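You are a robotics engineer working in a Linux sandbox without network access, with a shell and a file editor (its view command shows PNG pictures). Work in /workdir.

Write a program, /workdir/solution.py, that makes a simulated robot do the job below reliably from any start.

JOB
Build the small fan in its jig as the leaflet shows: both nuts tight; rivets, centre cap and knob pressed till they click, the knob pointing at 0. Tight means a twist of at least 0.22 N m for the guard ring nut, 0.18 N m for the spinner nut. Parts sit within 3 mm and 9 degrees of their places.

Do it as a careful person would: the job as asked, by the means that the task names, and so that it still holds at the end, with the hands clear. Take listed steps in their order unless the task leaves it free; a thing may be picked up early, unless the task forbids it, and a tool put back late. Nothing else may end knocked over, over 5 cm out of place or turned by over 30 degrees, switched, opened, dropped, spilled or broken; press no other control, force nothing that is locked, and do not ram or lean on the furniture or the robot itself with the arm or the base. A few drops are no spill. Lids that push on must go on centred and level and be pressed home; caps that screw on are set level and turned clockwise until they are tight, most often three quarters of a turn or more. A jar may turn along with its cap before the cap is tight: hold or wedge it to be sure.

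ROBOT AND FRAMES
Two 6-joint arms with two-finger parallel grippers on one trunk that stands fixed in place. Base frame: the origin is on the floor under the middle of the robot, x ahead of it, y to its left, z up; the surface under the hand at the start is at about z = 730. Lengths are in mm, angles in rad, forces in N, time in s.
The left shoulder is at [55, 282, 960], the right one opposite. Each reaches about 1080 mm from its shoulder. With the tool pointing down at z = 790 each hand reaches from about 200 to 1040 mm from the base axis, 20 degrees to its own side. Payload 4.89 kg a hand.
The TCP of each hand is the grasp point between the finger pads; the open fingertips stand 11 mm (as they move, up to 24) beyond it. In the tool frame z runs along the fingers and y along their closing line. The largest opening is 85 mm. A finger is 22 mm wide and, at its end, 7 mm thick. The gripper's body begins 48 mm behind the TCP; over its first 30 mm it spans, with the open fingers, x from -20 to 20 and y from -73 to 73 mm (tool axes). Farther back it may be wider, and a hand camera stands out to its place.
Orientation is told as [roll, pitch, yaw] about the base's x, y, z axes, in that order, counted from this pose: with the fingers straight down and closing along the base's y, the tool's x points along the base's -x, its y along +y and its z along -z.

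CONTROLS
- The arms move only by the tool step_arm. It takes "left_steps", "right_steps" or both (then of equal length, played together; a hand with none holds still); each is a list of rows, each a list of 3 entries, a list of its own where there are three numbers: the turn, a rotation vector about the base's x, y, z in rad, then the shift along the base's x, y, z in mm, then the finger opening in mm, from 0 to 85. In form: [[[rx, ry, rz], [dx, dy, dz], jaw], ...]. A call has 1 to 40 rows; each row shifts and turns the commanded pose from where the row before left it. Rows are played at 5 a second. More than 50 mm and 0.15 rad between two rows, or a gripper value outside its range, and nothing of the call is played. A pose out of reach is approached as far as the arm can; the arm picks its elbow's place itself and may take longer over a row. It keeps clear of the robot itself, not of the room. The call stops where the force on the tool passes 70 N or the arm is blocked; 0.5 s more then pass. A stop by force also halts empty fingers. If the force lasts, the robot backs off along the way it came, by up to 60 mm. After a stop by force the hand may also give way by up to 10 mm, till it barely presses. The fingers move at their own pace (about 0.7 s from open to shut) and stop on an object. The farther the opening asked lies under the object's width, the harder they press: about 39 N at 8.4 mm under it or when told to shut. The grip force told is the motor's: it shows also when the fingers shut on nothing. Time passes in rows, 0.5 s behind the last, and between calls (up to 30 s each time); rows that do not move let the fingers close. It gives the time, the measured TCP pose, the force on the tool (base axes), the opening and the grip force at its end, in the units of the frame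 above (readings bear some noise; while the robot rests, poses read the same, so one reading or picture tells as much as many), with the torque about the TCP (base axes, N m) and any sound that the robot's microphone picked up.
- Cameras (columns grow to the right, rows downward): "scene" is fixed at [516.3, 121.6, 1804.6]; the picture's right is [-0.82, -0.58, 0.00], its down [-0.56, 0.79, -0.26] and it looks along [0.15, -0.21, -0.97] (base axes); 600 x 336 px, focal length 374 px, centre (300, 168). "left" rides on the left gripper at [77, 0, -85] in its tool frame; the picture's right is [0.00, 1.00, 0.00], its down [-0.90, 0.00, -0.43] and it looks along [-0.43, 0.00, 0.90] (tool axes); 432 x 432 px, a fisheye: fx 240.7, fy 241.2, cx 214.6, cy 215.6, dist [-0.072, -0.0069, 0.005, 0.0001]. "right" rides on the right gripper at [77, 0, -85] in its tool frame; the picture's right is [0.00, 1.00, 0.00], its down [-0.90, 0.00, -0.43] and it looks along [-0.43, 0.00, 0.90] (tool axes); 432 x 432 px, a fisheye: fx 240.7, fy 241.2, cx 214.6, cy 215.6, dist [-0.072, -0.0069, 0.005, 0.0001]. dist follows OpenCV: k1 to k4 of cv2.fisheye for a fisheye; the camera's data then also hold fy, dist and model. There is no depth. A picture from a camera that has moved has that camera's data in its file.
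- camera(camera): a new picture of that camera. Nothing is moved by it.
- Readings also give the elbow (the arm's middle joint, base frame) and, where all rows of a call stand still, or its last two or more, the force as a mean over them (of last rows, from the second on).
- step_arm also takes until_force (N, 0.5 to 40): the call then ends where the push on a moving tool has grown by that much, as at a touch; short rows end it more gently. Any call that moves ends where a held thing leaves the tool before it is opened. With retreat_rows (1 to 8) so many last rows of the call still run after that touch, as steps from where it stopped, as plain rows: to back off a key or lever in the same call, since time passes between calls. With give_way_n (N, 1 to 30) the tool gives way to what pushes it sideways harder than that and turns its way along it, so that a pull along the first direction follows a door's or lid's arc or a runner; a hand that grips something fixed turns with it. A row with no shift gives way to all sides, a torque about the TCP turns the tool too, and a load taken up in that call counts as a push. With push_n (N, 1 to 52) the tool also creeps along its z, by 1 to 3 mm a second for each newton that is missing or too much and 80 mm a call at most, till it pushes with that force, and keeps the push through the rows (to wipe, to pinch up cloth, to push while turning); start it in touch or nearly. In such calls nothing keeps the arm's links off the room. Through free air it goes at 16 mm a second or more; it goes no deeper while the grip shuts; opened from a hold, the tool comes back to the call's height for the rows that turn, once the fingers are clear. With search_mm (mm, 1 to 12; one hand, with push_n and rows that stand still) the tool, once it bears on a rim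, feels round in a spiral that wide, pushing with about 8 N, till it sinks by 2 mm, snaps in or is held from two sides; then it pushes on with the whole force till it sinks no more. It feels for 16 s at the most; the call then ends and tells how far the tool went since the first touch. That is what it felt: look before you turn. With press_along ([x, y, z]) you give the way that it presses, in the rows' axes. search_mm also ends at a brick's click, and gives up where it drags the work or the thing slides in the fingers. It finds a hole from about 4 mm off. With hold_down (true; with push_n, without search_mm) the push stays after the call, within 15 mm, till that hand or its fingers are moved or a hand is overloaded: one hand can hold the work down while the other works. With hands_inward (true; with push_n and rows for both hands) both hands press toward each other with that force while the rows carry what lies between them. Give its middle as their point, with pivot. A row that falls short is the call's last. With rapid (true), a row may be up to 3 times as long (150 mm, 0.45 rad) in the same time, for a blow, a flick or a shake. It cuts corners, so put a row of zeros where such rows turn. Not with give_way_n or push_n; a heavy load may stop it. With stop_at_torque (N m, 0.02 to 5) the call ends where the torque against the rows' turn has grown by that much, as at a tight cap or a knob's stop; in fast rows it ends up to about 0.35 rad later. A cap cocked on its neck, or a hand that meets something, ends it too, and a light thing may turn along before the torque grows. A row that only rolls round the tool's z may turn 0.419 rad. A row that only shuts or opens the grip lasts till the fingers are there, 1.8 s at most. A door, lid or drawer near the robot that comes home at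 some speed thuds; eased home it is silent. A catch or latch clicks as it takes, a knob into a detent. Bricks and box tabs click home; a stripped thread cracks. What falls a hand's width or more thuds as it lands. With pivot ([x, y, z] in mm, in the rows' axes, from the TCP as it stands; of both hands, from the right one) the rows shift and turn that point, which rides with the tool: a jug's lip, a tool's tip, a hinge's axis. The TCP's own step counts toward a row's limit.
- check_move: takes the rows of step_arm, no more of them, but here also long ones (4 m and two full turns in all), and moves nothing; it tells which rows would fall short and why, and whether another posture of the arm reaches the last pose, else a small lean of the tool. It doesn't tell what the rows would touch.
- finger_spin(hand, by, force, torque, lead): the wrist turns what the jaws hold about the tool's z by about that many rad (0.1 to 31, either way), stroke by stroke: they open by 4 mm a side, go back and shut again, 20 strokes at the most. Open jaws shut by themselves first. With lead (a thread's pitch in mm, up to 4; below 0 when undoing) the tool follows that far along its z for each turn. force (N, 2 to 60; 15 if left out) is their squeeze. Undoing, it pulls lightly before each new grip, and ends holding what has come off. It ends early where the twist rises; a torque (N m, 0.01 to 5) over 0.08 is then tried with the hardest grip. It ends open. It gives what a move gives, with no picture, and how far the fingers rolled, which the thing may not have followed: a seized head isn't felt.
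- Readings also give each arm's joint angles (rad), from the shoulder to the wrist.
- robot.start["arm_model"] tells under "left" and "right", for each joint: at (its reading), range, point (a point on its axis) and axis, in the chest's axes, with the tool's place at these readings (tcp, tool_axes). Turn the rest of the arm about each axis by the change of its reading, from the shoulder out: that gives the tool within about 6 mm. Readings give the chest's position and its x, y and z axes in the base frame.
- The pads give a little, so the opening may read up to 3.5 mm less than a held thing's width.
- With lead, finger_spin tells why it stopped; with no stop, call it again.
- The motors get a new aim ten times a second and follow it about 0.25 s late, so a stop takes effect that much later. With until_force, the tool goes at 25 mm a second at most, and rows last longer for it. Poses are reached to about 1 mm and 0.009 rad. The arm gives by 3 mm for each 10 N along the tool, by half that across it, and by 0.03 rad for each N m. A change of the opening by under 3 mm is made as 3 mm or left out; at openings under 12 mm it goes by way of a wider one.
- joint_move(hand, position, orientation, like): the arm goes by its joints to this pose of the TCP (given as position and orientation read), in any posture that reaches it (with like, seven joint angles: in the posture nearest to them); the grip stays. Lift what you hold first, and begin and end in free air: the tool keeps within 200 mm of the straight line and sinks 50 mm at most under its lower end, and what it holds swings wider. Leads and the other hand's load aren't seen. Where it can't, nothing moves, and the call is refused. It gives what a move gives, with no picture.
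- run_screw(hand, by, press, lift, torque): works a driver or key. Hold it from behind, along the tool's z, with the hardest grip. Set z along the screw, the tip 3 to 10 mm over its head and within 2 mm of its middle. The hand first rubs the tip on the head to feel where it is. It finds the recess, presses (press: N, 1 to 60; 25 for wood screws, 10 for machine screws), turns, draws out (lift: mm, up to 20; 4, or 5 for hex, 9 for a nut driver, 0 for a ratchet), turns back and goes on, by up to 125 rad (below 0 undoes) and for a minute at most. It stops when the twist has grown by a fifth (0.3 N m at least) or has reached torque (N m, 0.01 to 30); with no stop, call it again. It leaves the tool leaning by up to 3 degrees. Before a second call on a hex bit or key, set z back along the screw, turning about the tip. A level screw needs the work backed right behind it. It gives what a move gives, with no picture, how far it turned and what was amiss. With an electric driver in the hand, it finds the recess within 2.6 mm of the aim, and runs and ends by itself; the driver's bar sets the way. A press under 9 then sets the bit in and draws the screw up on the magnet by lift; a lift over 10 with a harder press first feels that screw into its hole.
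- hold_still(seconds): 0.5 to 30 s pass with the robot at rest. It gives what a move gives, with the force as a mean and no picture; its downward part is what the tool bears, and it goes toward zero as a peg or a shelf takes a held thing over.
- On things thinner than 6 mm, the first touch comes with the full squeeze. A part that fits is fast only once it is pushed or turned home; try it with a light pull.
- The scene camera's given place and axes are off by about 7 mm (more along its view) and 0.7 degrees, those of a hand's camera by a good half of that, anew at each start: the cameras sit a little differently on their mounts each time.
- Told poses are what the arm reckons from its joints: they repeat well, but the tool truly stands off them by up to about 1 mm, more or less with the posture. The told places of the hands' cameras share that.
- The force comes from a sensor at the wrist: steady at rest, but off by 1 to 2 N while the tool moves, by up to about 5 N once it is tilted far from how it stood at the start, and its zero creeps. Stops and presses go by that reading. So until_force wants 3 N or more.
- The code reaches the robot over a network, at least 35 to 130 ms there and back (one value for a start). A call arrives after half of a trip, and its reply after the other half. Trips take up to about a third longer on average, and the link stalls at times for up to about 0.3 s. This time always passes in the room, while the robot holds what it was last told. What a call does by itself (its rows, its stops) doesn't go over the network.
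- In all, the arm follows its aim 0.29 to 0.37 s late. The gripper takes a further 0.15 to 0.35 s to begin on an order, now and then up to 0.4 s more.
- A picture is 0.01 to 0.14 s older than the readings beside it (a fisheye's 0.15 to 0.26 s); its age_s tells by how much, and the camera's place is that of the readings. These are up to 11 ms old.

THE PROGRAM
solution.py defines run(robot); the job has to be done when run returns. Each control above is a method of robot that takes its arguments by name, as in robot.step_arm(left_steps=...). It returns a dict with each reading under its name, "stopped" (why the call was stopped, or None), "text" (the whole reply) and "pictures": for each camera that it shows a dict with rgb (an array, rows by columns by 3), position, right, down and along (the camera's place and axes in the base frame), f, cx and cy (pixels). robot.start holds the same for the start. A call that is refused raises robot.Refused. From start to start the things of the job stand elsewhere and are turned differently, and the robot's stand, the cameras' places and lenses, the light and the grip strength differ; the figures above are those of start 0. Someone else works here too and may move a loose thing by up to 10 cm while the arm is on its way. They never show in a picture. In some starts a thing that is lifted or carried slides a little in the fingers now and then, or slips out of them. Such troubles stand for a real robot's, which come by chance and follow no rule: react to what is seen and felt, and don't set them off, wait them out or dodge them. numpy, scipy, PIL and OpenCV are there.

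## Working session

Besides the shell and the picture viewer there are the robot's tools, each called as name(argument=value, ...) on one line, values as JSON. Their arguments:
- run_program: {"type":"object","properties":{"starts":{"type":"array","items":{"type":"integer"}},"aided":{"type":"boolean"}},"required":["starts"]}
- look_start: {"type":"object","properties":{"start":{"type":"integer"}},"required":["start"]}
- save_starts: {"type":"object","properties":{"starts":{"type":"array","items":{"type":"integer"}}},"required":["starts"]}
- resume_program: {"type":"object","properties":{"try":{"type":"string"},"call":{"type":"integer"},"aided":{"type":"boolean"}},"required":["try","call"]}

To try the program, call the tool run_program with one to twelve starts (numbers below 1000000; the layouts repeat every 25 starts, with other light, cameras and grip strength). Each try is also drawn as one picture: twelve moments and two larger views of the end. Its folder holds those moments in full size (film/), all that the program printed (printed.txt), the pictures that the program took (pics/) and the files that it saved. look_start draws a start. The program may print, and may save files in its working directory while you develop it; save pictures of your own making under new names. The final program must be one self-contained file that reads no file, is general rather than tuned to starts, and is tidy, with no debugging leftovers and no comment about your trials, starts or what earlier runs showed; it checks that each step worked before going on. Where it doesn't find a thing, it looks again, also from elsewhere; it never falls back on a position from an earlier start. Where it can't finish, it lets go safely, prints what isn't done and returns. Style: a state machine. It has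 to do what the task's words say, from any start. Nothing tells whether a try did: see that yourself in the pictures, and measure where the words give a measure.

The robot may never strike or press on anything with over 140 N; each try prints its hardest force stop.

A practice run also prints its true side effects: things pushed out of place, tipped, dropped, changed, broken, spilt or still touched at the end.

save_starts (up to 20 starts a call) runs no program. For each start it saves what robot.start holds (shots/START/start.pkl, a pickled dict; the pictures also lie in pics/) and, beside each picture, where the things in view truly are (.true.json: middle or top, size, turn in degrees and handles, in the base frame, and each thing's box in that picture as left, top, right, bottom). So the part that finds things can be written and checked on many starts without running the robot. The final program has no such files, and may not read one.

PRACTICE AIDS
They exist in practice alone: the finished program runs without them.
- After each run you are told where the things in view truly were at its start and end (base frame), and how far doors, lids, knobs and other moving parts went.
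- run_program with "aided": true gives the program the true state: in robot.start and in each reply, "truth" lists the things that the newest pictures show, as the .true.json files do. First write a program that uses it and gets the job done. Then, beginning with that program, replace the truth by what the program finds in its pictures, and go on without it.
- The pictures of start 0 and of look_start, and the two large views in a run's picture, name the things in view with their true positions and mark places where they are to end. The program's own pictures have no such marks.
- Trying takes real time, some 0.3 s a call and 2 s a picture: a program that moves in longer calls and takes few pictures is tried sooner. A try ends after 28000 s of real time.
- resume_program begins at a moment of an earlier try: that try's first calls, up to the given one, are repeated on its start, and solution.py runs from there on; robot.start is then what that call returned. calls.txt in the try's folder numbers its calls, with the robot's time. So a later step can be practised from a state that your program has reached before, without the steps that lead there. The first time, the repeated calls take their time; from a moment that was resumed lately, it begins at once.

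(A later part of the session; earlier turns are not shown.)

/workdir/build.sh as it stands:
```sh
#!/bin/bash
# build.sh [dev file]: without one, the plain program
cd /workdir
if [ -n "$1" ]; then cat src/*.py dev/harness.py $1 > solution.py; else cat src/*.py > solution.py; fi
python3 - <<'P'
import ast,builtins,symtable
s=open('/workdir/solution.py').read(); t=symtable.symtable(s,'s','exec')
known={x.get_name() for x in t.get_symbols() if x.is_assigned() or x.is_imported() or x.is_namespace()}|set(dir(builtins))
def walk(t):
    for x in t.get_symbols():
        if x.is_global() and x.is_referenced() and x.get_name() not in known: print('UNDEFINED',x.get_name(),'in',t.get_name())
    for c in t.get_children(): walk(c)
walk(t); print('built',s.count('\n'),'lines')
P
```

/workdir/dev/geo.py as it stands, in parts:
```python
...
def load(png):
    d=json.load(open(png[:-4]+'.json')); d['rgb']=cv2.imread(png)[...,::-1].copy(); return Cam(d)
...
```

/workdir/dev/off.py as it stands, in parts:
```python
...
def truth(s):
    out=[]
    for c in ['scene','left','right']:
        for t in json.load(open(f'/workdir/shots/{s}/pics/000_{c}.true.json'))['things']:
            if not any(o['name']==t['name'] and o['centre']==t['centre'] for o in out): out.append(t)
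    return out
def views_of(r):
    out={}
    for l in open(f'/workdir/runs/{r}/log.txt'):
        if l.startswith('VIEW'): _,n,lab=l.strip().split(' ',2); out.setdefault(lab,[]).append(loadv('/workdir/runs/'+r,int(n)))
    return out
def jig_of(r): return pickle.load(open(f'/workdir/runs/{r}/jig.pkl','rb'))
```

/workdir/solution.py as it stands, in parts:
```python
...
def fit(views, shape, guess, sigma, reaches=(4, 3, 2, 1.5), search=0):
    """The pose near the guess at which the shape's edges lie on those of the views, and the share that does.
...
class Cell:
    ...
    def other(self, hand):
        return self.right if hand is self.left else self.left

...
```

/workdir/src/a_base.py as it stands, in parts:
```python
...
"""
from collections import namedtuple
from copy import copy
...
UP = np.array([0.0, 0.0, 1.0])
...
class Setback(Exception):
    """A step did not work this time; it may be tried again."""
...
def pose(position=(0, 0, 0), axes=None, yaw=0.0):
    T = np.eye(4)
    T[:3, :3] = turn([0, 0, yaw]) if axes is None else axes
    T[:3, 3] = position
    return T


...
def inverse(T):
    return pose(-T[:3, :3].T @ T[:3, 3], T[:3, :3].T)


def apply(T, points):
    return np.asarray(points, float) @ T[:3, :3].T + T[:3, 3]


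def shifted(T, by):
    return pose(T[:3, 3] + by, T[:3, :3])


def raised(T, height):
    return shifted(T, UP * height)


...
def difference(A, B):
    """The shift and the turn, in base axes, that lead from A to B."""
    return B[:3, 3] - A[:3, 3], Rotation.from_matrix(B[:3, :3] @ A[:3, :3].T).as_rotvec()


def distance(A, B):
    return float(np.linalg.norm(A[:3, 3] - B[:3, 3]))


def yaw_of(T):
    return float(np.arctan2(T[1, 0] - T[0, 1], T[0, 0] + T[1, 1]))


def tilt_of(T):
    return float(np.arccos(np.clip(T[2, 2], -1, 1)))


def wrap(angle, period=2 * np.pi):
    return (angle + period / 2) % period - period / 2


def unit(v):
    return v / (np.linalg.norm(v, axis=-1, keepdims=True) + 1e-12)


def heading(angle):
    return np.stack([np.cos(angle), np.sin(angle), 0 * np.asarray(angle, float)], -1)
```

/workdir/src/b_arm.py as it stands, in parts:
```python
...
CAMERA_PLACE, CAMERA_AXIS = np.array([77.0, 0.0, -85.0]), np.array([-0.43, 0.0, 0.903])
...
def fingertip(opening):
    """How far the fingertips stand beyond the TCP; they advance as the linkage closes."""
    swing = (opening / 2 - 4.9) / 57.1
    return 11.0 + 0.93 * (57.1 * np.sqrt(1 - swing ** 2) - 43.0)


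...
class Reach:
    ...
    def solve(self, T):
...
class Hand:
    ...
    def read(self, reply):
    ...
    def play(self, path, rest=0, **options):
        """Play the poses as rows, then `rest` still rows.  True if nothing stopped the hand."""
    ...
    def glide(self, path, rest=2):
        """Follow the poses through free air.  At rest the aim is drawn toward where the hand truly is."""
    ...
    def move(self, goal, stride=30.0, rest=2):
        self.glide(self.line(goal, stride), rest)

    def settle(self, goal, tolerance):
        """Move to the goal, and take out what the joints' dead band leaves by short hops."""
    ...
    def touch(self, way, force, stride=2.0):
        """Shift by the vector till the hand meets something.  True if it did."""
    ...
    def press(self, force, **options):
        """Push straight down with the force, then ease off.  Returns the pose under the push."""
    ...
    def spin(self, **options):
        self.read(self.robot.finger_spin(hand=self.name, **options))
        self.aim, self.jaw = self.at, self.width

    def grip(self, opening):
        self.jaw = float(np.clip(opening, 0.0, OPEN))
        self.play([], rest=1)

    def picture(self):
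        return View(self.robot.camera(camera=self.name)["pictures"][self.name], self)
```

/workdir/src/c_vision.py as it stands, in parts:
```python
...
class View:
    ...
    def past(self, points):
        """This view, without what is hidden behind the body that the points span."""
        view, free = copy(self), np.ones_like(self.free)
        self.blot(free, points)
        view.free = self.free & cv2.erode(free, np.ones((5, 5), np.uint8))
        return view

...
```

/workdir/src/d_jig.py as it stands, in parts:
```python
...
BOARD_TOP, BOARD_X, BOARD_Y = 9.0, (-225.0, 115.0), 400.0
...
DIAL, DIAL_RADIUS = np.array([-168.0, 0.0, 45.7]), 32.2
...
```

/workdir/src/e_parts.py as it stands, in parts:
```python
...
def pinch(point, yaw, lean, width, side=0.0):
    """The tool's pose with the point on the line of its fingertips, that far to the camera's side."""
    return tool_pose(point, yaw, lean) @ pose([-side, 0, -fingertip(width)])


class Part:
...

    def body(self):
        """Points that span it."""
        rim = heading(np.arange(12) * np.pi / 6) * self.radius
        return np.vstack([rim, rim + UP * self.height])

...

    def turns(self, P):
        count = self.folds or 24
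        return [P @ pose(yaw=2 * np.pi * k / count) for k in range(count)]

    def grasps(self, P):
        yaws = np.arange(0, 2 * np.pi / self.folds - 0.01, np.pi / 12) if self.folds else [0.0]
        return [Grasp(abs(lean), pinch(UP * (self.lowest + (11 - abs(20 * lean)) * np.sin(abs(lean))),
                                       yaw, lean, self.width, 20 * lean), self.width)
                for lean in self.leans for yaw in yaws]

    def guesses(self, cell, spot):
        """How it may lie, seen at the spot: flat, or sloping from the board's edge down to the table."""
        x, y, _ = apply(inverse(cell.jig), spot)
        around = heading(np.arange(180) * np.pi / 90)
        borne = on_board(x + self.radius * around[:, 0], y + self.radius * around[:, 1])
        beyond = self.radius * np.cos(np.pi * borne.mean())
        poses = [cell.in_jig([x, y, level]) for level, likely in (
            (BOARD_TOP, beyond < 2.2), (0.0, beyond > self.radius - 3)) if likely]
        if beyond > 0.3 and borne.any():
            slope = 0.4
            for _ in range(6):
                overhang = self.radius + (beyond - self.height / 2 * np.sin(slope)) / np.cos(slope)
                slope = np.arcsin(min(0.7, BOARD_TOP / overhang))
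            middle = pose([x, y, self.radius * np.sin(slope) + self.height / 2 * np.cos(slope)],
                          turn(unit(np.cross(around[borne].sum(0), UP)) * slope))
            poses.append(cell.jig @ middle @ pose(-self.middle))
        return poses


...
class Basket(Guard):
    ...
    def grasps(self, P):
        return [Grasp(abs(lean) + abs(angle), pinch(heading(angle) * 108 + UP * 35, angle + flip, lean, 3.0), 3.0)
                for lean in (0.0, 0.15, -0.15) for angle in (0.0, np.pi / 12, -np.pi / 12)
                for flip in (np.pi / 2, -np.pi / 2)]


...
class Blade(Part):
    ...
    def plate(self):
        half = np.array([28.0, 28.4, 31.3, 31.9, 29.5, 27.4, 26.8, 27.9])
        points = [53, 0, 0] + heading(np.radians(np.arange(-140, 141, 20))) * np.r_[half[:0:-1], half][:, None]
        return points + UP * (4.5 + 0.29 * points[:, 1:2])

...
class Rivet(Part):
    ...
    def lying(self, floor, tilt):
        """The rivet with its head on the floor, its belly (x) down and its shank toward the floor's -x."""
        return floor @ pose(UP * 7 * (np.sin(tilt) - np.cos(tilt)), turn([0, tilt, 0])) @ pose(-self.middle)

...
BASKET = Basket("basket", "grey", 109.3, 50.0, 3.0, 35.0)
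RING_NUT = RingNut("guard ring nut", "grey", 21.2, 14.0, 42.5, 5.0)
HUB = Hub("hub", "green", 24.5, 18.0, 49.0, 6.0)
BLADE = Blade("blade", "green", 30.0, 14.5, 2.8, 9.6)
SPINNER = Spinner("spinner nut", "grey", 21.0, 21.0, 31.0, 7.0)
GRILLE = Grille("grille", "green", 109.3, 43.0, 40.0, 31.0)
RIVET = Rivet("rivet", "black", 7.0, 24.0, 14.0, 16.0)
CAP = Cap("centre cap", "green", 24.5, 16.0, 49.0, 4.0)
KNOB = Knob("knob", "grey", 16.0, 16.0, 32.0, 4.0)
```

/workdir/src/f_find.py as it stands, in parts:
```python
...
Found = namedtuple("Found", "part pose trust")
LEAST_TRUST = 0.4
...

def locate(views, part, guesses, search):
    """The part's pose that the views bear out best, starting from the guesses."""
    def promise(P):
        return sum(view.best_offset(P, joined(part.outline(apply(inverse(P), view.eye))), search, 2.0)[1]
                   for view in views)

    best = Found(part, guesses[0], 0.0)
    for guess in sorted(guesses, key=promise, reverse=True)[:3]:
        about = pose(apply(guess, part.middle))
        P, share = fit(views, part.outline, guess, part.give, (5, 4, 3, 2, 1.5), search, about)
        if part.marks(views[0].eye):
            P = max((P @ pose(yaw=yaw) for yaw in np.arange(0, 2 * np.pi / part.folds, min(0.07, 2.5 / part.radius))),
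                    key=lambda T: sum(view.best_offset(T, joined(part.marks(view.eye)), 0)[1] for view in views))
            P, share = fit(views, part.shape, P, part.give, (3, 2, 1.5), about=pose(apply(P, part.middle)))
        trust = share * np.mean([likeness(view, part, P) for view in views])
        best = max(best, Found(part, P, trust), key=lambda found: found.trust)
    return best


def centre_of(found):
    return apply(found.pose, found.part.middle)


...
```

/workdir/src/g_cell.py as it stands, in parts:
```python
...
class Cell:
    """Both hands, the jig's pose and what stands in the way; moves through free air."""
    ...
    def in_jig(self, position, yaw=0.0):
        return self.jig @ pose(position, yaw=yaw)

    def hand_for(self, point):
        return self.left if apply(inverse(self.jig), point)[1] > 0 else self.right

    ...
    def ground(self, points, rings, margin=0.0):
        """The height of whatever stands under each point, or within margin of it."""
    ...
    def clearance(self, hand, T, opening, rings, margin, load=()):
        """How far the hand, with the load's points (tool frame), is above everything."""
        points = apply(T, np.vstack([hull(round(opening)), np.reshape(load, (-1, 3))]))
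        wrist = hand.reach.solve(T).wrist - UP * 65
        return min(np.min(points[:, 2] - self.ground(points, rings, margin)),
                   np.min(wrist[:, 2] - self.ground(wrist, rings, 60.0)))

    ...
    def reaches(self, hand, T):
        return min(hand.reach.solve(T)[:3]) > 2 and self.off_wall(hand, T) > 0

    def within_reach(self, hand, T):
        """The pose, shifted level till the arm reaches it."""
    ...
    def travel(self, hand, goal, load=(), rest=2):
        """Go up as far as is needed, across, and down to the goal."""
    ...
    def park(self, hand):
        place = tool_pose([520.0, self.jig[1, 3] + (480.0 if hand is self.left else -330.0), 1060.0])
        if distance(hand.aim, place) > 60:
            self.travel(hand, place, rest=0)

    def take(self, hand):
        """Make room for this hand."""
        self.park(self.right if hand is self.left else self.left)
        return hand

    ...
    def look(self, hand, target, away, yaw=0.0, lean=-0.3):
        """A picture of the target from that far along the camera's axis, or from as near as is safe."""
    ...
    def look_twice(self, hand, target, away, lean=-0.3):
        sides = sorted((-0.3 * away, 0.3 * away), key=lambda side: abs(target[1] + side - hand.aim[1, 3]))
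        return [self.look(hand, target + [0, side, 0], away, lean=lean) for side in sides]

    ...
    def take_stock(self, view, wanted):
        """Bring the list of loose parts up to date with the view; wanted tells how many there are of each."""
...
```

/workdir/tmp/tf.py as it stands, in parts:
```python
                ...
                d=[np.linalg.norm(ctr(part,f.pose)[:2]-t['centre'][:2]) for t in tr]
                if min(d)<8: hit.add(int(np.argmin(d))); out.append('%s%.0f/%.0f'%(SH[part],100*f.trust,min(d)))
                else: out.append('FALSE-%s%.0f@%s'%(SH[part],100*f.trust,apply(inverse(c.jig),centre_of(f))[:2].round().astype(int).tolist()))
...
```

```bash
cd /workdir; cat > src/h_plan.py <<'P'


# ---------------------------------------------------------------- planning a grasp

Plan = namedtuple("Plan", "cost hand grasp pick opening goal")
APPROACH = 24.0
# Ways to come down on a part: what it costs, the room left beside other things, and beside the part.
APPROACHES = ((0.0, 5.0, 7.0), (0.3, 2.0, 4.0), (0.9, 0.7, 2.0))
LETTING_GO = 8.0


def backed(T, way):
    """The tool's pose that far up, but not across the closing line of its fingers."""
    return shifted(T, way * unit(UP - T[2, 1] * T[:3, 1]))


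def ranked(cell, hand, tools, headroom):
    """The numbers of the tool poses that the hand reaches from above, each with its cost, cheapest first."""
    costs = []
    for k, T in enumerate(tools):
        if cell.reaches(hand, T) and cell.reaches(hand, backed(T, headroom)):
            posture = hand.reach.solve(T)
            costs.append((0.06 * abs(posture.roll) + 0.3 * np.arccos(min(1.0, -T[2, 2]))
                          + 0.01 * max(0.0, 30 - min(posture[:3])), k))
    return sorted(costs)


def first_clear(cell, hand, tools, order, opening, rings, margin):
    for cost, k in order:
        if all(cell.clearance(hand, backed(tools[k], way), opening, rings, margin) > 1.2 for way in (0, 10)):
            return cost, k
    return np.inf, None


def plan_move(cell, found, goals, headroom, hands, straight=False):
    """The cheapest grasp with which one of the hands takes the part to one of the goals, or None."""
    part, rings = found.part, cell.rings(without=found)
    lies, best = part.turns(found.pose), Plan(np.inf, *[None] * 5)
    for grasp in sorted(part.grasps(found.pose), key=lambda grasp: grasp.cost):
        if grasp.cost >= best.cost or (straight and grasp.cost > 0):
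            break
        picks, puts = [P @ grasp.tool for P in lies], [P @ grasp.tool for P in goals]
        for hand in hands:
            order = ranked(cell, hand, picks, APPROACH)
            if not order:
                continue
            put_cost, put = first_clear(cell, hand, puts, ranked(cell, hand, puts, headroom),
                                        grasp.width + LETTING_GO, rings, 1.2)
            base = grasp.cost + put_cost + 0.1 * (hand is not cell.hand_for(found.pose[:3, 3]))
            for extra, margin, gap in APPROACHES:
                if base + extra >= best.cost:
                    break
                opening = grasp.width + 2 * gap
                cost, pick = first_clear(cell, hand, picks, order, opening, rings, margin)
                if base + extra + cost < best.cost:
                    best = Plan(base + extra + cost, hand, grasp, picks[pick], opening, goals[put])
    return best if best.hand else None


def free_places(cell, found):
    """Level poses on free stretches of the board, nearest first."""
    part, inset = found.part, min(found.part.radius, 40.0) + 15
    grid = np.array([(x, y, BOARD_TOP) for x in np.arange(BOARD_X[0] + inset, BOARD_X[1] - inset, 20)
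                     for y in np.arange(inset - BOARD_Y, BOARD_Y - inset, 20)])
    places = apply(cell.jig, grid)
    room = part.radius + (45 if part is RIVET else 18)
    free = cell.ground(places, cell.rings(without=found), room) < places[:, 2] + 0.5
    return [pose(place) for place in sorted(places[free], key=lambda place: np.linalg.norm(place - centre_of(found)))]


def plan_halt(cell, found, goals, headroom, hands, straight):
    """A move to a free place from where the part can go on to one of the goals, or None."""
    part = found.part
    for floor in free_places(cell, found)[:60:1 if part is not RIVET else 4]:
        rests = [P for P in part.rests(floor, found.pose)]
        cell.loose = [other for other in cell.loose if other is not found]
        onward = [P for P in rests if plan_move(cell, Found(part, P, 1.0), goals, headroom, hands, straight)]
        cell.loose.append(found)
        plan = onward and plan_move(cell, found, [T for P in onward for T in part.turns(P)], APPROACH, hands)
        if plan:
            return plan
    return None
P
cat > src/i_job.py <<'P'


# ---------------------------------------------------------------- the job

Thread = namedtuple("Thread", "pitch torque")
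CLICK = "click"
# entry: how far above its seat the part may first meet something.  rest: how far above it the part
# stands, at most, once it has gone in and before it is fastened.
Step = namedtuple("Step", "part entry rest fastening")
STEPS = [Step(BASKET, 48.0, 2.5, None), Step(RING_NUT, 45.0, 15.0, Thread(2.0, 0.34)), Step(HUB, 27.0, 2.5, None),
         *[Step(BLADE, 17.5, 3.0, None)] * 3, Step(SPINNER, 10.0, 9.5, Thread(1.0, 0.29)),
         Step(GRILLE, 14.0, 3.5, None), *[Step(RIVET, 16.0, 5.0, CLICK)] * 4,
         Step(CAP, 13.0, 3.0, CLICK), Step(KNOB, 14.0, 3.0, CLICK)]
MOST_SETBACKS = 8


class Assembly:
    """The state machine.  Each state is a method that returns the next state; a setback leads to `recover`."""

    def __init__(self, robot):
        self.robot, self.cell = robot, Cell(robot)
        self.surveyed, self.setbacks = False, 0
        self.found = self.plan = self.goal = self.held = None
        self.halting, self.sweep = False, []

    def run(self, state=None):
        state = state or self.survey
        while state:
            try:
                state = state()
            except (Setback, self.robot.Refused) as trouble:
                print(f"{self.step.part.name if self.step else 'end'}: {trouble}")
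                self.setbacks += 1
                state = self.recover if self.setbacks < MOST_SETBACKS + 3 else self.report

    @property
    def step(self):
        return STEPS[len(self.cell.built)] if len(self.cell.built) < len(STEPS) else None

    def wanted(self):
        return Counter(step.part for step in STEPS[len(self.cell.built):])

    def pose_of(self, part):
        return next(found.pose for found in self.cell.built if found.part is part)

    def seats(self):
        """The poses in which the present step's part may end."""
        cell, part = self.cell, self.step.part
        if part is BLADE:
            return self.vacant([P @ pose([14.7, 0, 3.0]) for P in HUB.turns(self.pose_of(HUB))])
        if part is RIVET:
            return RIVET.turns(self.holes()[0])
        if part is KNOB:
            return [cell.in_jig([*DIAL[:2], 46.0])]
        base, height = {BASKET: (None, 84.0), RING_NUT: (None, 87.0), HUB: (None, 105.0), SPINNER: (HUB, 123.0),
                        GRILLE: (BASKET, 127.5), CAP: (GRILLE, 160.0)}[part]
        base = self.pose_of(base) if base else cell.jig
        return part.turns(pose([*base[:2, 3], cell.jig[2, 3] + height], yaw=yaw_of(base)))

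    def vacant(self, seats):
        return [P for P in seats if all(distance(P, found.pose) > 8 for found in self.cell.built)]

    def holes(self):
        """The seats that still lack a rivet, the hardest to reach first."""
        tabs = apply(self.pose_of(GRILLE), GRILLE.tabs())
        seats = self.vacant([pose([*tab[:2], self.cell.jig[2, 3] + 120.0]) for tab in tabs])
        return sorted(seats, key=lambda P: -P[0, 3] - 0.5 * P[1, 3])

    def hands(self):
        return [self.cell.right] if self.step.part in (RIVET, BLADE) else [self.cell.left, self.cell.right]

    def above_seat(self, T):
        """How far the held part is above its goal when the tool is at T."""
        return apply(T @ self.held, np.zeros(3))[2] - self.goal[2, 3]

    def check_grip(self):
        hand = self.plan.hand
        if not self.plan.grasp.width - min(3.6, 0.6 * self.plan.grasp.width) < hand.width < self.plan.grasp.width + 3.5:
            raise Setback(f"the fingers are {hand.width:.1f} mm apart, not on the part")

    def let_go(self):
        cell, hand = self.cell, self.plan.hand
        hand.grip(max(hand.width, self.plan.grasp.width + LETTING_GO))
        self.held = None
        hand.glide([cell.within_reach(hand, raised(hand.aim, way)) for way in (3, 7, 12, 18, 26)])

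    # ---- states

    def survey(self):
        cell = self.cell
        cell.survey()
        for place in SWEEP[:4]:
            self.look_over(place)
        cell.unseen, self.surveyed = 0.0, True
        return self.find

    def look_over(self, place):
        target = apply(self.cell.jig, [*place, 20.0])
        self.cell.take_stock(self.cell.look(self.cell.hand_for(target), target, 280.0), self.wanted())

    def find(self):
        """Choose a loose part of the step's kind; if none is known, look over the table for one."""
        cell, part = self.cell, self.step.part
        known = [found for found in cell.loose if found.part is part]
        if known:
            self.found = max(known, key=lambda found: found.trust + 0.5 * (tilt_of(found.pose) < 0.5))
            return self.examine
        if not self.sweep:
            near = apply(inverse(cell.jig), centre_of(self.found))[:2] if self.found else np.zeros(2)
            self.sweep = sorted(SWEEP, key=lambda place: np.linalg.norm(place - near))
        self.look_over(self.sweep.pop(0))
        if not self.sweep and not any(found.part is part for found in cell.loose):
            raise Setback("it is not in sight")
        return self.find

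    def examine(self):
        """Measure the chosen part's pose from two sides."""
        cell, part, centre = self.cell, self.step.part, centre_of(self.found)
        views = cell.look_twice(cell.hand_for(centre), centre, part.viewing)
        cell.take_stock(views[-1], self.wanted())
        if centre[2] - cell.jig[2, 3] > 60:
            found = locate(views, part, [self.found.pose], 10, (8, 8, 6, 0.12, 0.12, 0.3))
        else:
            found = locate(views, part, part.guesses(cell, centre), 10)
            found = locate(views, part, part.guesses(cell, centre_of(found)), 4) if found.trust > 0.1 else found
        others = [other for other in cell.loose if other.part is not part or
                  np.linalg.norm(centre_of(other) - centre_of(found if found.trust > LEAST_TRUST else self.found)) > 9]
        if found.trust <= LEAST_TRUST:
            cell.loose = others
            self.setbacks += 0.34
            if self.setbacks >= MOST_SETBACKS:
                raise Setback("it cannot be made out")
            return self.find
        cell.loose, self.found, self.sweep = others + [found], found, []
        return self.choose_grasp

    def choose_grasp(self):
        """Plan the move to the seat; where no grasp serves both ends, to a halt on the way."""
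        cell, step, found = self.cell, self.step, self.found
        goals, straight = self.seats(), isinstance(step.fastening, Thread)
        self.plan, self.halting = plan_move(cell, found, goals, step.entry, self.hands(), straight), False
        if not self.plan and step.part is RIVET:
            goals = RIVET.turns(self.holes()[-1])
            self.plan, self.halting = plan_move(cell, found, goals, step.entry, self.hands()), "in a hole"
        if not self.plan:
            self.plan, self.halting = plan_halt(cell, found, goals, step.entry, self.hands(), straight), "on the board"
        if not self.plan:
            cell.loose = [other for other in cell.loose if other is not found] + [found._replace(trust=LEAST_TRUST)]
            raise Setback("no grasp fits")
        self.goal = self.plan.goal
        return self.pick

    def pick(self):
        """Look once more from just above the part, grip it and lift it."""
        cell, part, plan = self.cell, self.step.part, self.plan
        hand, P = cell.take(plan.hand), plan.pick @ inverse(plan.grasp.tool)
        cell.travel(hand, backed(plan.pick, APPROACH), rest=0)
        hand.jaw = plan.opening
        hand.glide([], rest=6)
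        seen, share = fit([hand.picture()], part.shape, P, (3, 3, 0.2, 0.005, 0.005, 0.03), (3, 2, 1.5), 6,
                          pose(apply(P, part.middle)))
        if share < 0.3:
            raise Setback("it is no longer where it was")
        pick = seen @ plan.grasp.tool
        hand.settle(backed(pick, 14.0), 0.7)
        if hand.touch(pick[:3, 3] - hand.aim[:3, 3], 5.0, 2.0) and distance(hand.at, pick) > 2.5:
            raise Setback("the fingers met something on the way down")
        shift = (hand.at[:3, 3] - pick[:3, 3]) @ pick[:3, :3] * [1, 0, 1]
        hand.grip(0)
        self.check_grip()
        self.held = inverse(plan.grasp.tool @ pose(shift))
        cell.loose = [other for other in cell.loose if other is not self.found]
        hand.glide([cell.within_reach(hand, raised(hand.aim, way)) for way in (2, 5, 9, 14, 19, 25, 32)], rest=1)
        self.check_grip()
        return self.lay_down if self.halting == "on the board" else self.carry

    def bring(self, height):
        """Carry the held part to that height above its goal, and see how it sits in the fingers."""
        cell, part, hand = self.cell, self.step.part, self.plan.hand
        cell.travel(hand, cell.within_reach(hand, raised(self.goal @ inverse(self.held), height)),
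                    apply(self.held, part.body()))
        self.check_grip()
        view = hand.picture()
        pads = view.tool @ pose([0, 0, fingertip(hand.width) - 5])
        P, share = fit([view], part.shape, view.tool @ self.held, (1.0, 0.5, 0.4, 0.01, 0.012, part.play),
                       (4, 3, 2, 1.5), 0, pads)
        if share > 0.3:
            self.held = inverse(view.tool) @ P
        return view, share

    def carry(self):
        view, share = self.bring(self.step.entry + 5.0)
        if self.step.part is BLADE:
            for P in [view.tool @ self.held] + [found.pose for found in self.cell.built if found.part is BLADE]:
                view = view.past(apply(P, BLADE.body()[-4:] * [-1, 1, 1], ) if False else apply(P, BLADE.root()))
            before = self.pose_of(HUB)
            hub, share = fit([view], HUB.shape, before, (1.5, 1.5, 0.3, 0.012, 0.012, 0.04), (4, 3, 2, 1.5))
            if share > 0.3:
                self.goal = hub @ inverse(before) @ self.goal
        return self.insert

    def insert(self):
        """Lower the part into its seat, feeling for the way in if it bears on a rim."""
        step, hand = self.step, self.plan.hand
        hand.clicked = False
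        hand.settle(raised(self.goal @ inverse(self.held), step.entry), 0.4 if step.part is BLADE else 0.7)
        hand.touch(-UP * (step.entry + 2.5), 4.0, 1.5)
        if self.above_seat(hand.at) > step.rest or step.part is CAP:
            hand.press(6.0 if step.part is BLADE else 8.0, search_mm=2.0 if step.part is BLADE else 3.5)
        self.check_grip()
        if self.above_seat(hand.at) > step.rest:
            raise Setback(f"it stands {self.above_seat(hand.at):.1f} mm above its seat")
        if self.halting:
            self.cell.loose.append(Found(step.part, raised(self.goal, 2.5), 2.0))
            self.let_go()
            return self.find
        if step.fastening is CLICK:
            return self.press_held
        return self.screw if step.fastening else self.release

    def screw(self):
        """Turn the nut down its thread till the twist is reached."""
        step, hand = self.step, self.plan.hand
        thread, held = step.fastening, self.held
        hand.play([], rest=4, push_n=6.0)
        self.cell.loose.append(Found(step.part, hand.at @ held, 2.0))
        for _ in range(8):
            hand.spin(by=31.0, force=20.0, torque=thread.torque, lead=thread.pitch)
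            if hand.stopped or self.above_seat(hand.at) < -1.5:
                break
        gap, tight = self.above_seat(hand.at), "torque asked for" in hand.stopped
        self.let_go()
        if not tight or gap > 5.0:
            raise Setback(f"it is not tight, {gap:.1f} mm above its seat")
        self.cell.loose.pop()
        return self.accept(self.goal)

    def press_held(self):
        hand = self.plan.hand
        if not hand.clicked and -hand.aim[2, 2] > 0.75:
            hand.press(26.0)
        self.goal = raised(hand.at @ self.held, -self.above_seat(hand.at)) if self.step.part is RIVET else self.goal
        self.let_go()
        return self.accept(self.goal) if hand.clicked else self.press_home

    def press_home(self):
        """Press on the part's top with the shut fingertips till it clicks."""
        cell, part, hand = self.cell, self.step.part, self.plan.hand
        top, rings = self.goal[:3, 3] + UP * part.height, cell.rings()
        cell.loose.append(Found(part, raised(self.goal, 2.0), 2.0))
        tools = [pinch(top + UP * 2 * np.sin(lean), yaw, lean, 0, 9.0 * (lean > 0))
                 for lean in np.arange(0, 0.7, 0.12) for yaw in np.arange(24) * np.pi / 12]
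        _, k = first_clear(cell, hand, tools, ranked(cell, hand, tools, 10.0), 0, rings, 0.5)
        if k is None:
            raise Setback("its top is out of reach")
        hand.grip(0)
        cell.travel(hand, raised(tools[k], 10.0))
        hand.touch(-UP * 13.0, 4.0, 1.5)
        for force in (30.0, 51.0, 52.0):
            if not hand.clicked:
                hand.press(force)
        hand.glide([cell.within_reach(hand, raised(hand.aim, way)) for way in (4, 12, 22)])
        if not hand.clicked:
            raise Setback("it did not click")
        cell.loose.pop()
        return self.accept(self.goal)

    def release(self):
        """Let go, and see from two sides that the part sits in its seat."""
        cell, part, hand = self.cell, self.step.part, self.plan.hand
        cell.loose.append(Found(part, self.goal, 2.0))
        self.let_go()
        views = cell.look_twice(cell.right, apply(self.goal, part.middle * (part is not BLADE)), part.viewing, 0.0)
        P, share = fit(views, part.shape, self.goal, (3, 3, 2, 0.04, 0.06, 0.06), (5, 4, 3, 2, 1.5), 4)
        shift, rotation = difference(self.goal, P)
        if share < 0.25 or np.linalg.norm(shift) > 4.0 or np.linalg.norm(rotation) > (0.2 if part is BLADE else 0.09):
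            raise Setback("it does not sit in its seat")
        cell.loose.pop()
        return self.accept(P)

    def accept(self, P):
        self.cell.built.append(Found(self.step.part, P, 1.0))
        self.found, self.setbacks = None, 0
        return self.find if self.step else self.finish

    def lay_down(self):
        """Set the held part down at its goal on the board."""
        hand = self.plan.hand
        self.bring(12.0)
        hand.move(raised(self.goal @ inverse(self.held), 8.0))
        hand.touch(-UP * 10.0, 4.0, 1.5)
        self.found = Found(self.step.part, self.step.part.settled(self.goal), 2.0)
        self.cell.loose.append(self.found)
        self.let_go()
        return self.find

    def recover(self):
        """Get the hand clear, then try again from where things stand, or give up."""
        cell = self.cell
        if not self.surveyed:
            return self.survey if self.setbacks < 3 else self.finish
        if not self.step:
            return self.finish
        if self.plan:
            hand = self.plan.hand
            if self.held is not None and hand.width < 0.4 * self.plan.grasp.width:
                self.held = None
            if self.held is None:
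                hand.grip(max(hand.width, self.plan.opening))
            hand.glide([cell.within_reach(hand, raised(hand.aim, way)) for way in (3, 8, 15, 25)])
        if self.held is not None:
            return self.carry if self.setbacks < MOST_SETBACKS and self.halting != "on the board" else self.finish
        return self.find if self.setbacks < MOST_SETBACKS else self.finish

    def finish(self):
        for hand in (self.cell.right, self.cell.left):
            self.cell.park(hand)
        return self.report

    def report(self):
        missing = [step.part.name for step in STEPS[len(self.cell.built):]]
        print("Not done: " + ", ".join(missing) if missing else "The fan is built.")


def run(robot):
    Assembly(robot).run()
P
python3 - <<'P'
s=open('/workdir/src/i_job.py').read()
s=s.replace("view = view.past(apply(P, BLADE.body()[-4:] * [-1, 1, 1], ) if False else apply(P, BLADE.root()))","view = view.past(apply(P, BLADE.root()))")
open('/workdir/src/i_job.py','w').write(s)
s=open('/workdir/src/a_base.py').read()
s=s.replace("from collections import namedtuple","from collections import Counter, namedtuple")
open('/workdir/src/a_base.py','w').write(s)
s=open('/workdir/src/e_parts.py').read()
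s=s.replace('''    def guesses(self, cell, spot):
        """How it may lie''','''    def rests(self, floor, P):
        """The poses in which it may be set down on the floor (a level pose) when it now lies at P."""
        return [floor @ pose(yaw=yaw_of(P))]

    def settled(self, P):
        """How it lies after it has been let go at P."""
        return P

    def guesses(self, cell, spot):
        """How it may lie''')
s=s.replace('''    def turns(self, P):
        if 0.5 < tilt_of(P)''','''    def rests(self, floor, P):
        tilt = 2.05 if tilt_of(P) > 2.6 else 1.59
        return [self.lying(floor @ pose(yaw=yaw), tilt) for yaw in np.arange(8) * np.pi / 4]

    def settled(self, P):
        floor = apply(P, self.middle) - UP * 7 * (np.sin(tilt_of(P)) - np.cos(tilt_of(P)))
        return self.lying(pose(floor, yaw=np.arctan2(P[1, 2], P[0, 2])), 1.59)

    def turns(self, P):
        if 0.5 < tilt_of(P)''')
s=s.replace('''    def body(self):
        return np.vstack([self.plate(), [(-4, y, z) for y in (-5, 5) for z in (0, self.height)]])
''','''    def root(self):
        """Points that span the foot and the root of the rib."""
        return np.array([(x, s * y, z) for x, y in ((-4, 5), (4, 5), (25, 2)) for s in (-1, 1) for z in (0, self.height)])

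    def body(self):
        return np.vstack([self.plate(), self.root()])
''')
open('/workdir/src/e_parts.py','w').write(s)
s=open('/workdir/src/h_plan.py').read()
old=s[s.index("    part = found.part\n    for floor in free_places"):]
new='''    part, rings = found.part, cell.rings(without=found)
    for floor in free_places(cell, found):
        onward = [P for P in part.rests(floor, found.pose)
                  if plan_move(cell, Found(part, part.settled(P), 1.0), goals, headroom, hands, straight, rings)]
        plan = onward and plan_move(cell, found, [T for P in onward for T in part.turns(P)], APPROACH, hands)
        if plan:
            return plan
    return None
'''
s=s.replace(old,new)
s=s.replace("hands, straight=False):","hands, straight=False, rings=None):").replace('''    part, rings = found.part, cell.rings(without=found)
    lies,''','''    part, rings = found.part, cell.rings(without=found) if rings is None else rings
    lies,''')
open('/workdir/src/h_plan.py','w').write(s)
s=open('/workdir/src/f_find.py').read()
s=s.replace("def locate(views, part, guesses, search):","def locate(views, part, guesses, search, give=None):")
s=s.replace("    best = Found(part, guesses[0], 0.0)\n","    give = give or part.give\n    best = Found(part, pose(), 0.0)\n").replace("guess, part.give, (5","guess, give, (5").replace("P, part.give, (3","P, give, (3")
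open('/workdir/src/f_find.py','w').write(s)
P
./build.sh; python3 - <<'P'
exec(open('/workdir/dev/off.py').read())
import collections
for s in range(25):
    T=truth(s); b=[t for t in T if t['name']=='small fan body'][0]; m=np.array(b['centre'][:2])+[83,0]
    print(s,m.tolist(),[(int(t['centre'][0]-m[0]),int(t['centre'][1]-m[1]),int(t['centre'][2]-730),int(t['yaw']),t['tilt']) for t in T if t['name']=='push rivet' and t['tilt']>5], sum(t['name']=='push rivet' for t in T))
P
```

```text
built 1629 lines
0 [817.0, -58.0] [(-215, -347, 16, 52, 91), (-167, -409, 9, -57, 105)] 4
1 [767.0, -8.0] [(-221, -377, 16, 11, 91)] 4
2 [867.0, -8.0] [(-145, -312, 16, 85, 91), (-237, -367, 7, 128, 91)] 4
3 [817.0, -8.0] [(-221, -334, 16, 9, 91), (-214, -365, 16, -97, 91)] 4
4 [817.0, -8.0] [(-179, -411, 7, -60, 91)] 4
5 [767.0, -8.0] [(-130, -310, 16, -122, 91), (-253, -329, 7, 68, 91)] 4
6 [767.0, -58.0] [(-204, -312, 16, -141, 91), (-242, -373, 7, 140, 91)] 4
7 [767.0, -58.0] [(-206, -309, 16, 36, 91), (-126, -335, 16, 117, 91), (-218, -353, 16, 70, 92), (-123, -371, 16, 151, 91)] 4
8 [717.0, -108.0] [(-235, -367, 8, -102, 100)] 4
9 [817.0, -8.0] [(-198, -309, 16, -164, 91), (-215, -368, 16, -106, 91)] 4
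10 [717.0, -108.0] [] 4
11 [817.0, -8.0] [(-155, -311, 16, 89, 91), (-228, -373, 10, -164, 111)] 4
12 [767.0, -58.0] [(-233, -337, 7, 166, 91)] 4
13 [817.0, -8.0] [(-197, -434, 7, -85, 91)] 4
14 [767.0, -8.0] [(-197, -411, 12, -59, 180)] 4
15 [867.0, -8.0] [(-191, -311, 16, -176, 91)] 4
16 [817.0, -8.0] [] 4
17 [767.0, -8.0] [(-221, -335, 16, -44, 91), (-123, -345, 16, 121, 91)] 4
18 [717.0, -58.0] [(-259, -339, 7, 47, 91), (-135, -314, 16, -35, 91), (-209, -397, 16, 148, 91)] 4
19 [817.0, -8.0] [(-246, -369, 7, 34, 91)] 4
20 [817.0, -108.0] [(-222, -369, 16, 56, 91)] 4
21 [867.0, -58.0] [(-265, -370, 7, 40, 91)] 4
22 [767.0, -58.0] [(-224, -376, 16, -86, 91)] 4
23 [767.0, -108.0] [(-110, -252, 16, -32, 91), (-165, -404, 11, -120, 113)] 4
24 [867.0, -58.0] [(-234, -317, 7, 162, 91)] 4
```

```bash
cd /workdir; cat > dev/sim.py <<'P'
exec(open('/workdir/dev/off.py').read())
import time
NAMES={'white guard basket':BASKET,'guard ring nut':RING_NUT,'rotor hub':HUB,'rotor blade':BLADE,'spinner nut':SPINNER,'green-rimmed grille':GRILLE,'push rivet':RIVET,'centre cap':CAP,'dial knob':KNOB}
SH={BASKET:'B',RING_NUT:'N',HUB:'H',BLADE:'b',SPINNER:'S',GRILLE:'G',RIVET:'r',CAP:'C',KNOB:'K'}
def ctr(part,P): return apply(P,[38,0,4] if part is BLADE else UP*part.height/2)
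def fake(s,jig=None):
    r=types.SimpleNamespace(start=pickle.load(open(f'/workdir/shots/{s%25}/start.pkl','rb')),Refused=KeyError)
    a=Assembly(r); b=[t for t in truth(s%25) if t['name']=='small fan body'][0]
    a.cell.jig=pose([b['centre'][0]+83,b['centre'][1],730]) if jig is None else jig; a.cell.unseen=0; return a
P
cat > tmp/ty.py <<'P'
exec(open('/workdir/dev/sim.py').read())
for s in (34,36,28,48,44):
    r='018_start%d'%s; V=views_of(r); c=fake(s,jig_of(r)).cell; vs=V['push rivet']
    for k in range(0,len(vs),2):
        pair=vs[k:k+2]; mid=(pair[0].eye+pair[1].eye)/2+pair[0].camera[:3,2]*135
        t=min([t for t in truth(s%25) if t['name']=='push rivet'],key=lambda t:np.linalg.norm(t['centre']-mid))
        f=locate(pair,RIVET,RIVET.guesses(c,np.array(t['centre'],float)),10); f=locate(pair,RIVET,RIVET.guesses(c,centre_of(f)),4); P=f.pose
        print(s,'%.2f'%f.trust,'true yaw',t['yaw'],'tilt',t['tilt'],'fit head dir %.0f tilt %.0f'%(np.degrees(np.arctan2(P[1,2],P[0,2])),np.degrees(tilt_of(P))),ctr(RIVET,P)-t['centre'])
P
python3 tmp/ty.py
```

```text
34 0.85 true yaw -164.0 tilt 91 fit head dir -163 tilt 94 [0.83 0.88 0.16]
34 0.66 true yaw -106.0 tilt 91 fit head dir -104 tilt 92 [0.15 1.56 0.54]
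36 0.84 true yaw 89.0 tilt 91 fit head dir 172 tilt 92 [-0.46 -0.21 -0.39]
36 0.69 true yaw -164.0 tilt 111 fit head dir 158 tilt 116 [-0.1   0.36  0.55]
28 0.73 true yaw 9.0 tilt 91 fit head dir 6 tilt 91 [-0.79  1.13 -0.08]
28 0.69 true yaw -97.0 tilt 91 fit head dir -94 tilt 93 [1.03 1.86 0.68]
48 0.93 true yaw -32.0 tilt 91 fit head dir -34 tilt 92 [-0.53 -0.3  -1.05]
48 0.61 true yaw -120.0 tilt 113 fit head dir -103 tilt 110 [ 0.54  0.28 -0.97]
44 0.68 true yaw 34.0 tilt 91 fit head dir -64 tilt 93 [-0.49  0.74 -0.33]
```

```bash
cd /workdir; cat > tmp/tplan.py <<'P'
exec(open('/workdir/dev/sim.py').read())
def ang(T):
    return '%.0f/%.0f'%(np.degrees(np.arccos(min(1,-T[2,2]))),np.degrees(np.arctan2(-T[1,0]+T[1,2]*0,-T[0,0])))
for s in map(int,sys.argv[1:]):
    a=fake(s); c=a.cell; t0=time.time()
    for t in truth(s):
        if t['name'] not in NAMES: continue
        part=NAMES[t['name']]; cen=np.array(t['centre'],float); y=np.radians(t['yaw'])
        if part is RIVET:
            mid=cen+(5*heading(y)*np.sin(np.radians(t['tilt'])))
            P=min(part.guesses(c,mid),key=lambda P:abs(np.degrees(tilt_of(P))-t['tilt'])/20+abs(ctr(part,P)[2]-cen[2])/3+(t['tilt']>5)*abs(wrap(np.arctan2(P[1,2],P[0,2])-y)))
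        else:
            P=min(part.guesses(c,cen+[15,0,0]*np.array(part is BLADE)),key=lambda P:abs(np.degrees(tilt_of(P))-t['tilt']))
            if part is not BLADE: P=P@pose(yaw=y+np.pi/2-yaw_of(P))
        c.loose.append(Found(part,P,1.0))
    out=[]
    while a.step:
        part=a.step.part; a.find()
        for k in range(4):
            try: a.choose_grasp()
            except Setback: out.append(SH[part]+':FAIL'); c.loose=[f for f in c.loose if f.pose is not a.found.pose]; a.goal=a.seats()[0]; break
            p=a.plan; c.loose=[f for f in c.loose if f is not a.found]; gap=(p.opening-p.grasp.width)/2
            put=p.goal@p.grasp.tool; lean=lambda T:int(round(np.degrees(np.arccos(min(1,-T[2,2])))))
            out.append('%s%s%s%s%s'%(SH[part],p.hand.name[0].upper() if part not in (BLADE,RIVET) else '','' if gap>6 else '(%d)'%gap,'' if lean(p.pick)+lean(put)<3 else '%d>%d'%(lean(p.pick),lean(put)),{False:'','in a hole':'~h','on the board':'~b'}[a.halting]))
            if not a.halting: break
            a.found=Found(part,part.settled(p.goal) if a.halting!='in a hole' else raised(p.goal,2.5),2.0); c.loose.append(a.found)
        a.accept(a.goal)
    print(s,' '.join(out),'%.0fs'%(time.time()-t0),flush=True)
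P
(timeout 550 python3 tmp/tplan.py 0 1 2 3 4 5 6 7 8 9 10 11 12 > tmp/o1 2>&1 & timeout 550 python3 tmp/tplan.py 13 14 15 16 17 18 19 20 21 22 23 24 > tmp/o2 2>&1; wait; cat tmp/o1 tmp/o2)
```

```text
0 BL NL11>11~b NL(2) HR b:FAIL b:FAIL b:FAIL SR18>0 GR r17>17 r r:FAIL r:FAIL CL17>6 KL 103s
1 BL NL HL b:FAIL b:FAIL b:FAIL SL GR r9>9 r r r:FAIL CL KL 57s
2 BL NR HL6>6 b:FAIL b:FAIL b:FAIL S:FAIL GR6>6 r~h r~h r~h r~h r~h r~h r~h r~h r17>17~h r26>26~h r26>26~h r26>26~h r:FAIL CL21>11 KL 38s
3 BL NL HL16>0 b:FAIL b:FAIL b:FAIL SL GR r17>17 r9>9 r:FAIL r:FAIL CL KL 95s
4 BL NL HL b:FAIL b:FAIL b:FAIL SL GR r17>17 r9>9 r r:FAIL CL21>0 KL 51s
5 BL NL HL b:FAIL b:FAIL b:FAIL SL GR r9>9 r r:FAIL r:FAIL CL KL 120s
13 BL NL HL b:FAIL b:FAIL b:FAIL SL GR r17>17 r9>9 r r:FAIL CL17>0 KL24>0 53s
14 BL NL HL b:FAIL b:FAIL b:FAIL SL GR r9>9 r r r:FAIL CL KL 58s
15 BL NR HL6>6 b:FAIL b:FAIL b:FAIL S:FAIL GR6>6 r~h r~h r~h r~h r~h r~h r~h r~h r17>17~h r26>26~h r26>26~h r26>26~h r:FAIL CL6>6 KL 35s
16 BL NL HL11>11 b:FAIL b:FAIL b:FAIL SL GR r17>17 r9>9 r r CL15>0 KL 2s
17 BL NL20>0 HL b:FAIL b:FAIL b:FAIL SL11>11~b SL(2) GR r9>9 r r:FAIL r:FAIL CL KL 113s
18 BL NL25>0 HL b:FAIL b:FAIL b:FAIL SL GR r r:FAIL r:FAIL r:FAIL CL KL 244s
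```

```bash
cd /workdir; cat > tmp/t2.py <<'P'
exec(open('/workdir/dev/sim.py').read())
for s in (10,1,2):
    a=fake(s); c=a.cell; h=c.right; J=c.jig
    c.built=[Found(BASKET,c.in_jig([0,0,84]),1),Found(GRILLE,c.in_jig([0,0,127.5]),1)]
    print('layout',s,J[:2,3])
    P=RIVET.lying(c.in_jig([-100,-250,9]),1.59); G=[g for g in RIVET.grasps(P) if g.cost==0]
    for g in G: print('  pick lean',np.degrees(np.arccos(-(P@g.tool)[2,2])).round(), 'clear',c.clearance(h,P@g.tool,28,[],5).round(1),'camera z at seat',apply(g.tool,CAMERA_PLACE)[2])
    for seat in a.holes()[2:]:
      for g in G:
        o=[]
        for k,Q in enumerate(RIVET.turns(seat)):
            T=Q@g.tool; p=h.reach.solve(T)
            if min(p[:3])>-40: o.append('%d:%d,%d,%d|%.0f'%(np.degrees(np.arctan2(T[1,2],T[0,2])),*p[:3],c.clearance(h,T,22,c.rings(),1.2)))
        print('  ',apply(inverse(J),seat[:3,3])[:2].round(),' '.join(o))
a=fake(2); c=a.cell; h=c.right; c.built=[Found(BASKET,c.in_jig([0,0,84]),1),Found(GRILLE,c.in_jig([0,0,127.5]),1)]
seat=a.holes()[0]
for g in RIVET.grasps(seat):
    o=[]
    for Q in RIVET.turns(seat):
        T=Q@g.tool; p=h.reach.solve(raised(T,16))
        if p.stretch>-10: o.append('%d:%d|%.0f'%(np.degrees(np.arctan2(T[1,2],T[0,2])),p.stretch,c.clearance(h,T,22,c.rings(),1.2)))
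    print(round(g.cost,2),o)
T=c.in_jig([0,0,123])@SPINNER.grasps(None)[0].tool; print([h.reach.solve(raised(T,k)).stretch for k in (0,10,20)],T[:3,3])
P
python3 tmp/t2.py
```

```text
layout 10 [ 717. -108.]
  pick lean 1.0 clear 2.6 camera z at seat -50.99999999999998
  pick lean 1.0 clear 2.6 camera z at seat 103.00000000000003
   [-85.  85.] 0:297,270,40|-8 15:341,223,74|-8 29:362,200,76|-19 45:357,205,45|-45 59:327,238,-6|-45 -15:239,332,-10|-2
   [-85.  85.] 119:106,495,-29|-68 135:42,559,6|-68 150:-13,615,34|-68 -75:5,596,-26|-2
   [-85. -85.] 0:412,145,72|-8 15:438,115,76|-2 29:436,117,40|-19 45:407,150,-16|-45 -30:304,263,-21|-19 -15:364,198,33|-8
   [-85. -85.] 105:191,410,-21|-8 119:127,474,11|-10 135:71,530,37|-16 150:24,577,57|-29 165:-11,613,71|-39 180:-36,637,78|-219 -135:-33,635,60|-68 -120:-8,610,40|-68 -105:29,572,14|-56 -90:77,524,-19|-44
layout 1 [767.  -8.]
  pick lean 1.0 clear 2.6 camera z at seat -50.99999999999998
  pick lean 1.0 clear 2.6 camera z at seat 103.00000000000003
   [-85.  85.] 0:189,384,29|-8 15:236,335,67|-8 29:262,307,79|-19 45:264,305,62|-45 59:241,329,21|-45 75:197,375,-32|-100 -15:130,446,-21|-2
   [-85.  85.] 135:-37,639,-11|-68
   [-85. -85.] 0:314,252,59|-8 15:348,215,79|-2 29:357,205,66|-19 45:340,224,23|-45 59:299,268,-32|-45 -30:199,374,-39|-19 -15:261,308,15|-8
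   [-85. -85.] 119:69,532,-12|-10 135:8,592,20|-16 -90:-28,630,-7|-44
layout 2 [867.  -8.]
  pick lean 1.0 clear 2.6 camera z at seat -50.99999999999998
  pick lean 1.0 clear 2.6 camera z at seat 103.00000000000003
   [-85.  85.] 0:127,449,42|-8 15:168,406,72|-8 29:187,386,78|-19 45:183,391,57|-45 59:154,421,15|-45 75:107,470,-37|-100 -15:71,507,-4|-2
   [-85.  85.] 
   [-85. -85.] 0:238,333,65|-8 15:266,304,79|-2 29:269,300,64|-19 45:247,323,23|-45 59:204,369,-30|-45 -30:131,445,-23|-19 -15:191,383,27|-8
   [-85. -85.] 119:-30,632,-13|-10
0.0 []
0.08 []
0.08 []
0.23 []
0.42 []
0.59 ['14:-7|-0', '29:-4|2', '45:-7|2']
0.74 ['0:8|-2', '14:22|-1', '29:27|-5', '45:23|-5', '59:9|-5']
0.42 []
[np.float64(3.97090819311984), np.float64(1.880091791814948), np.float64(-0.32773353283710094)] [867.    -8.   883.19]
```

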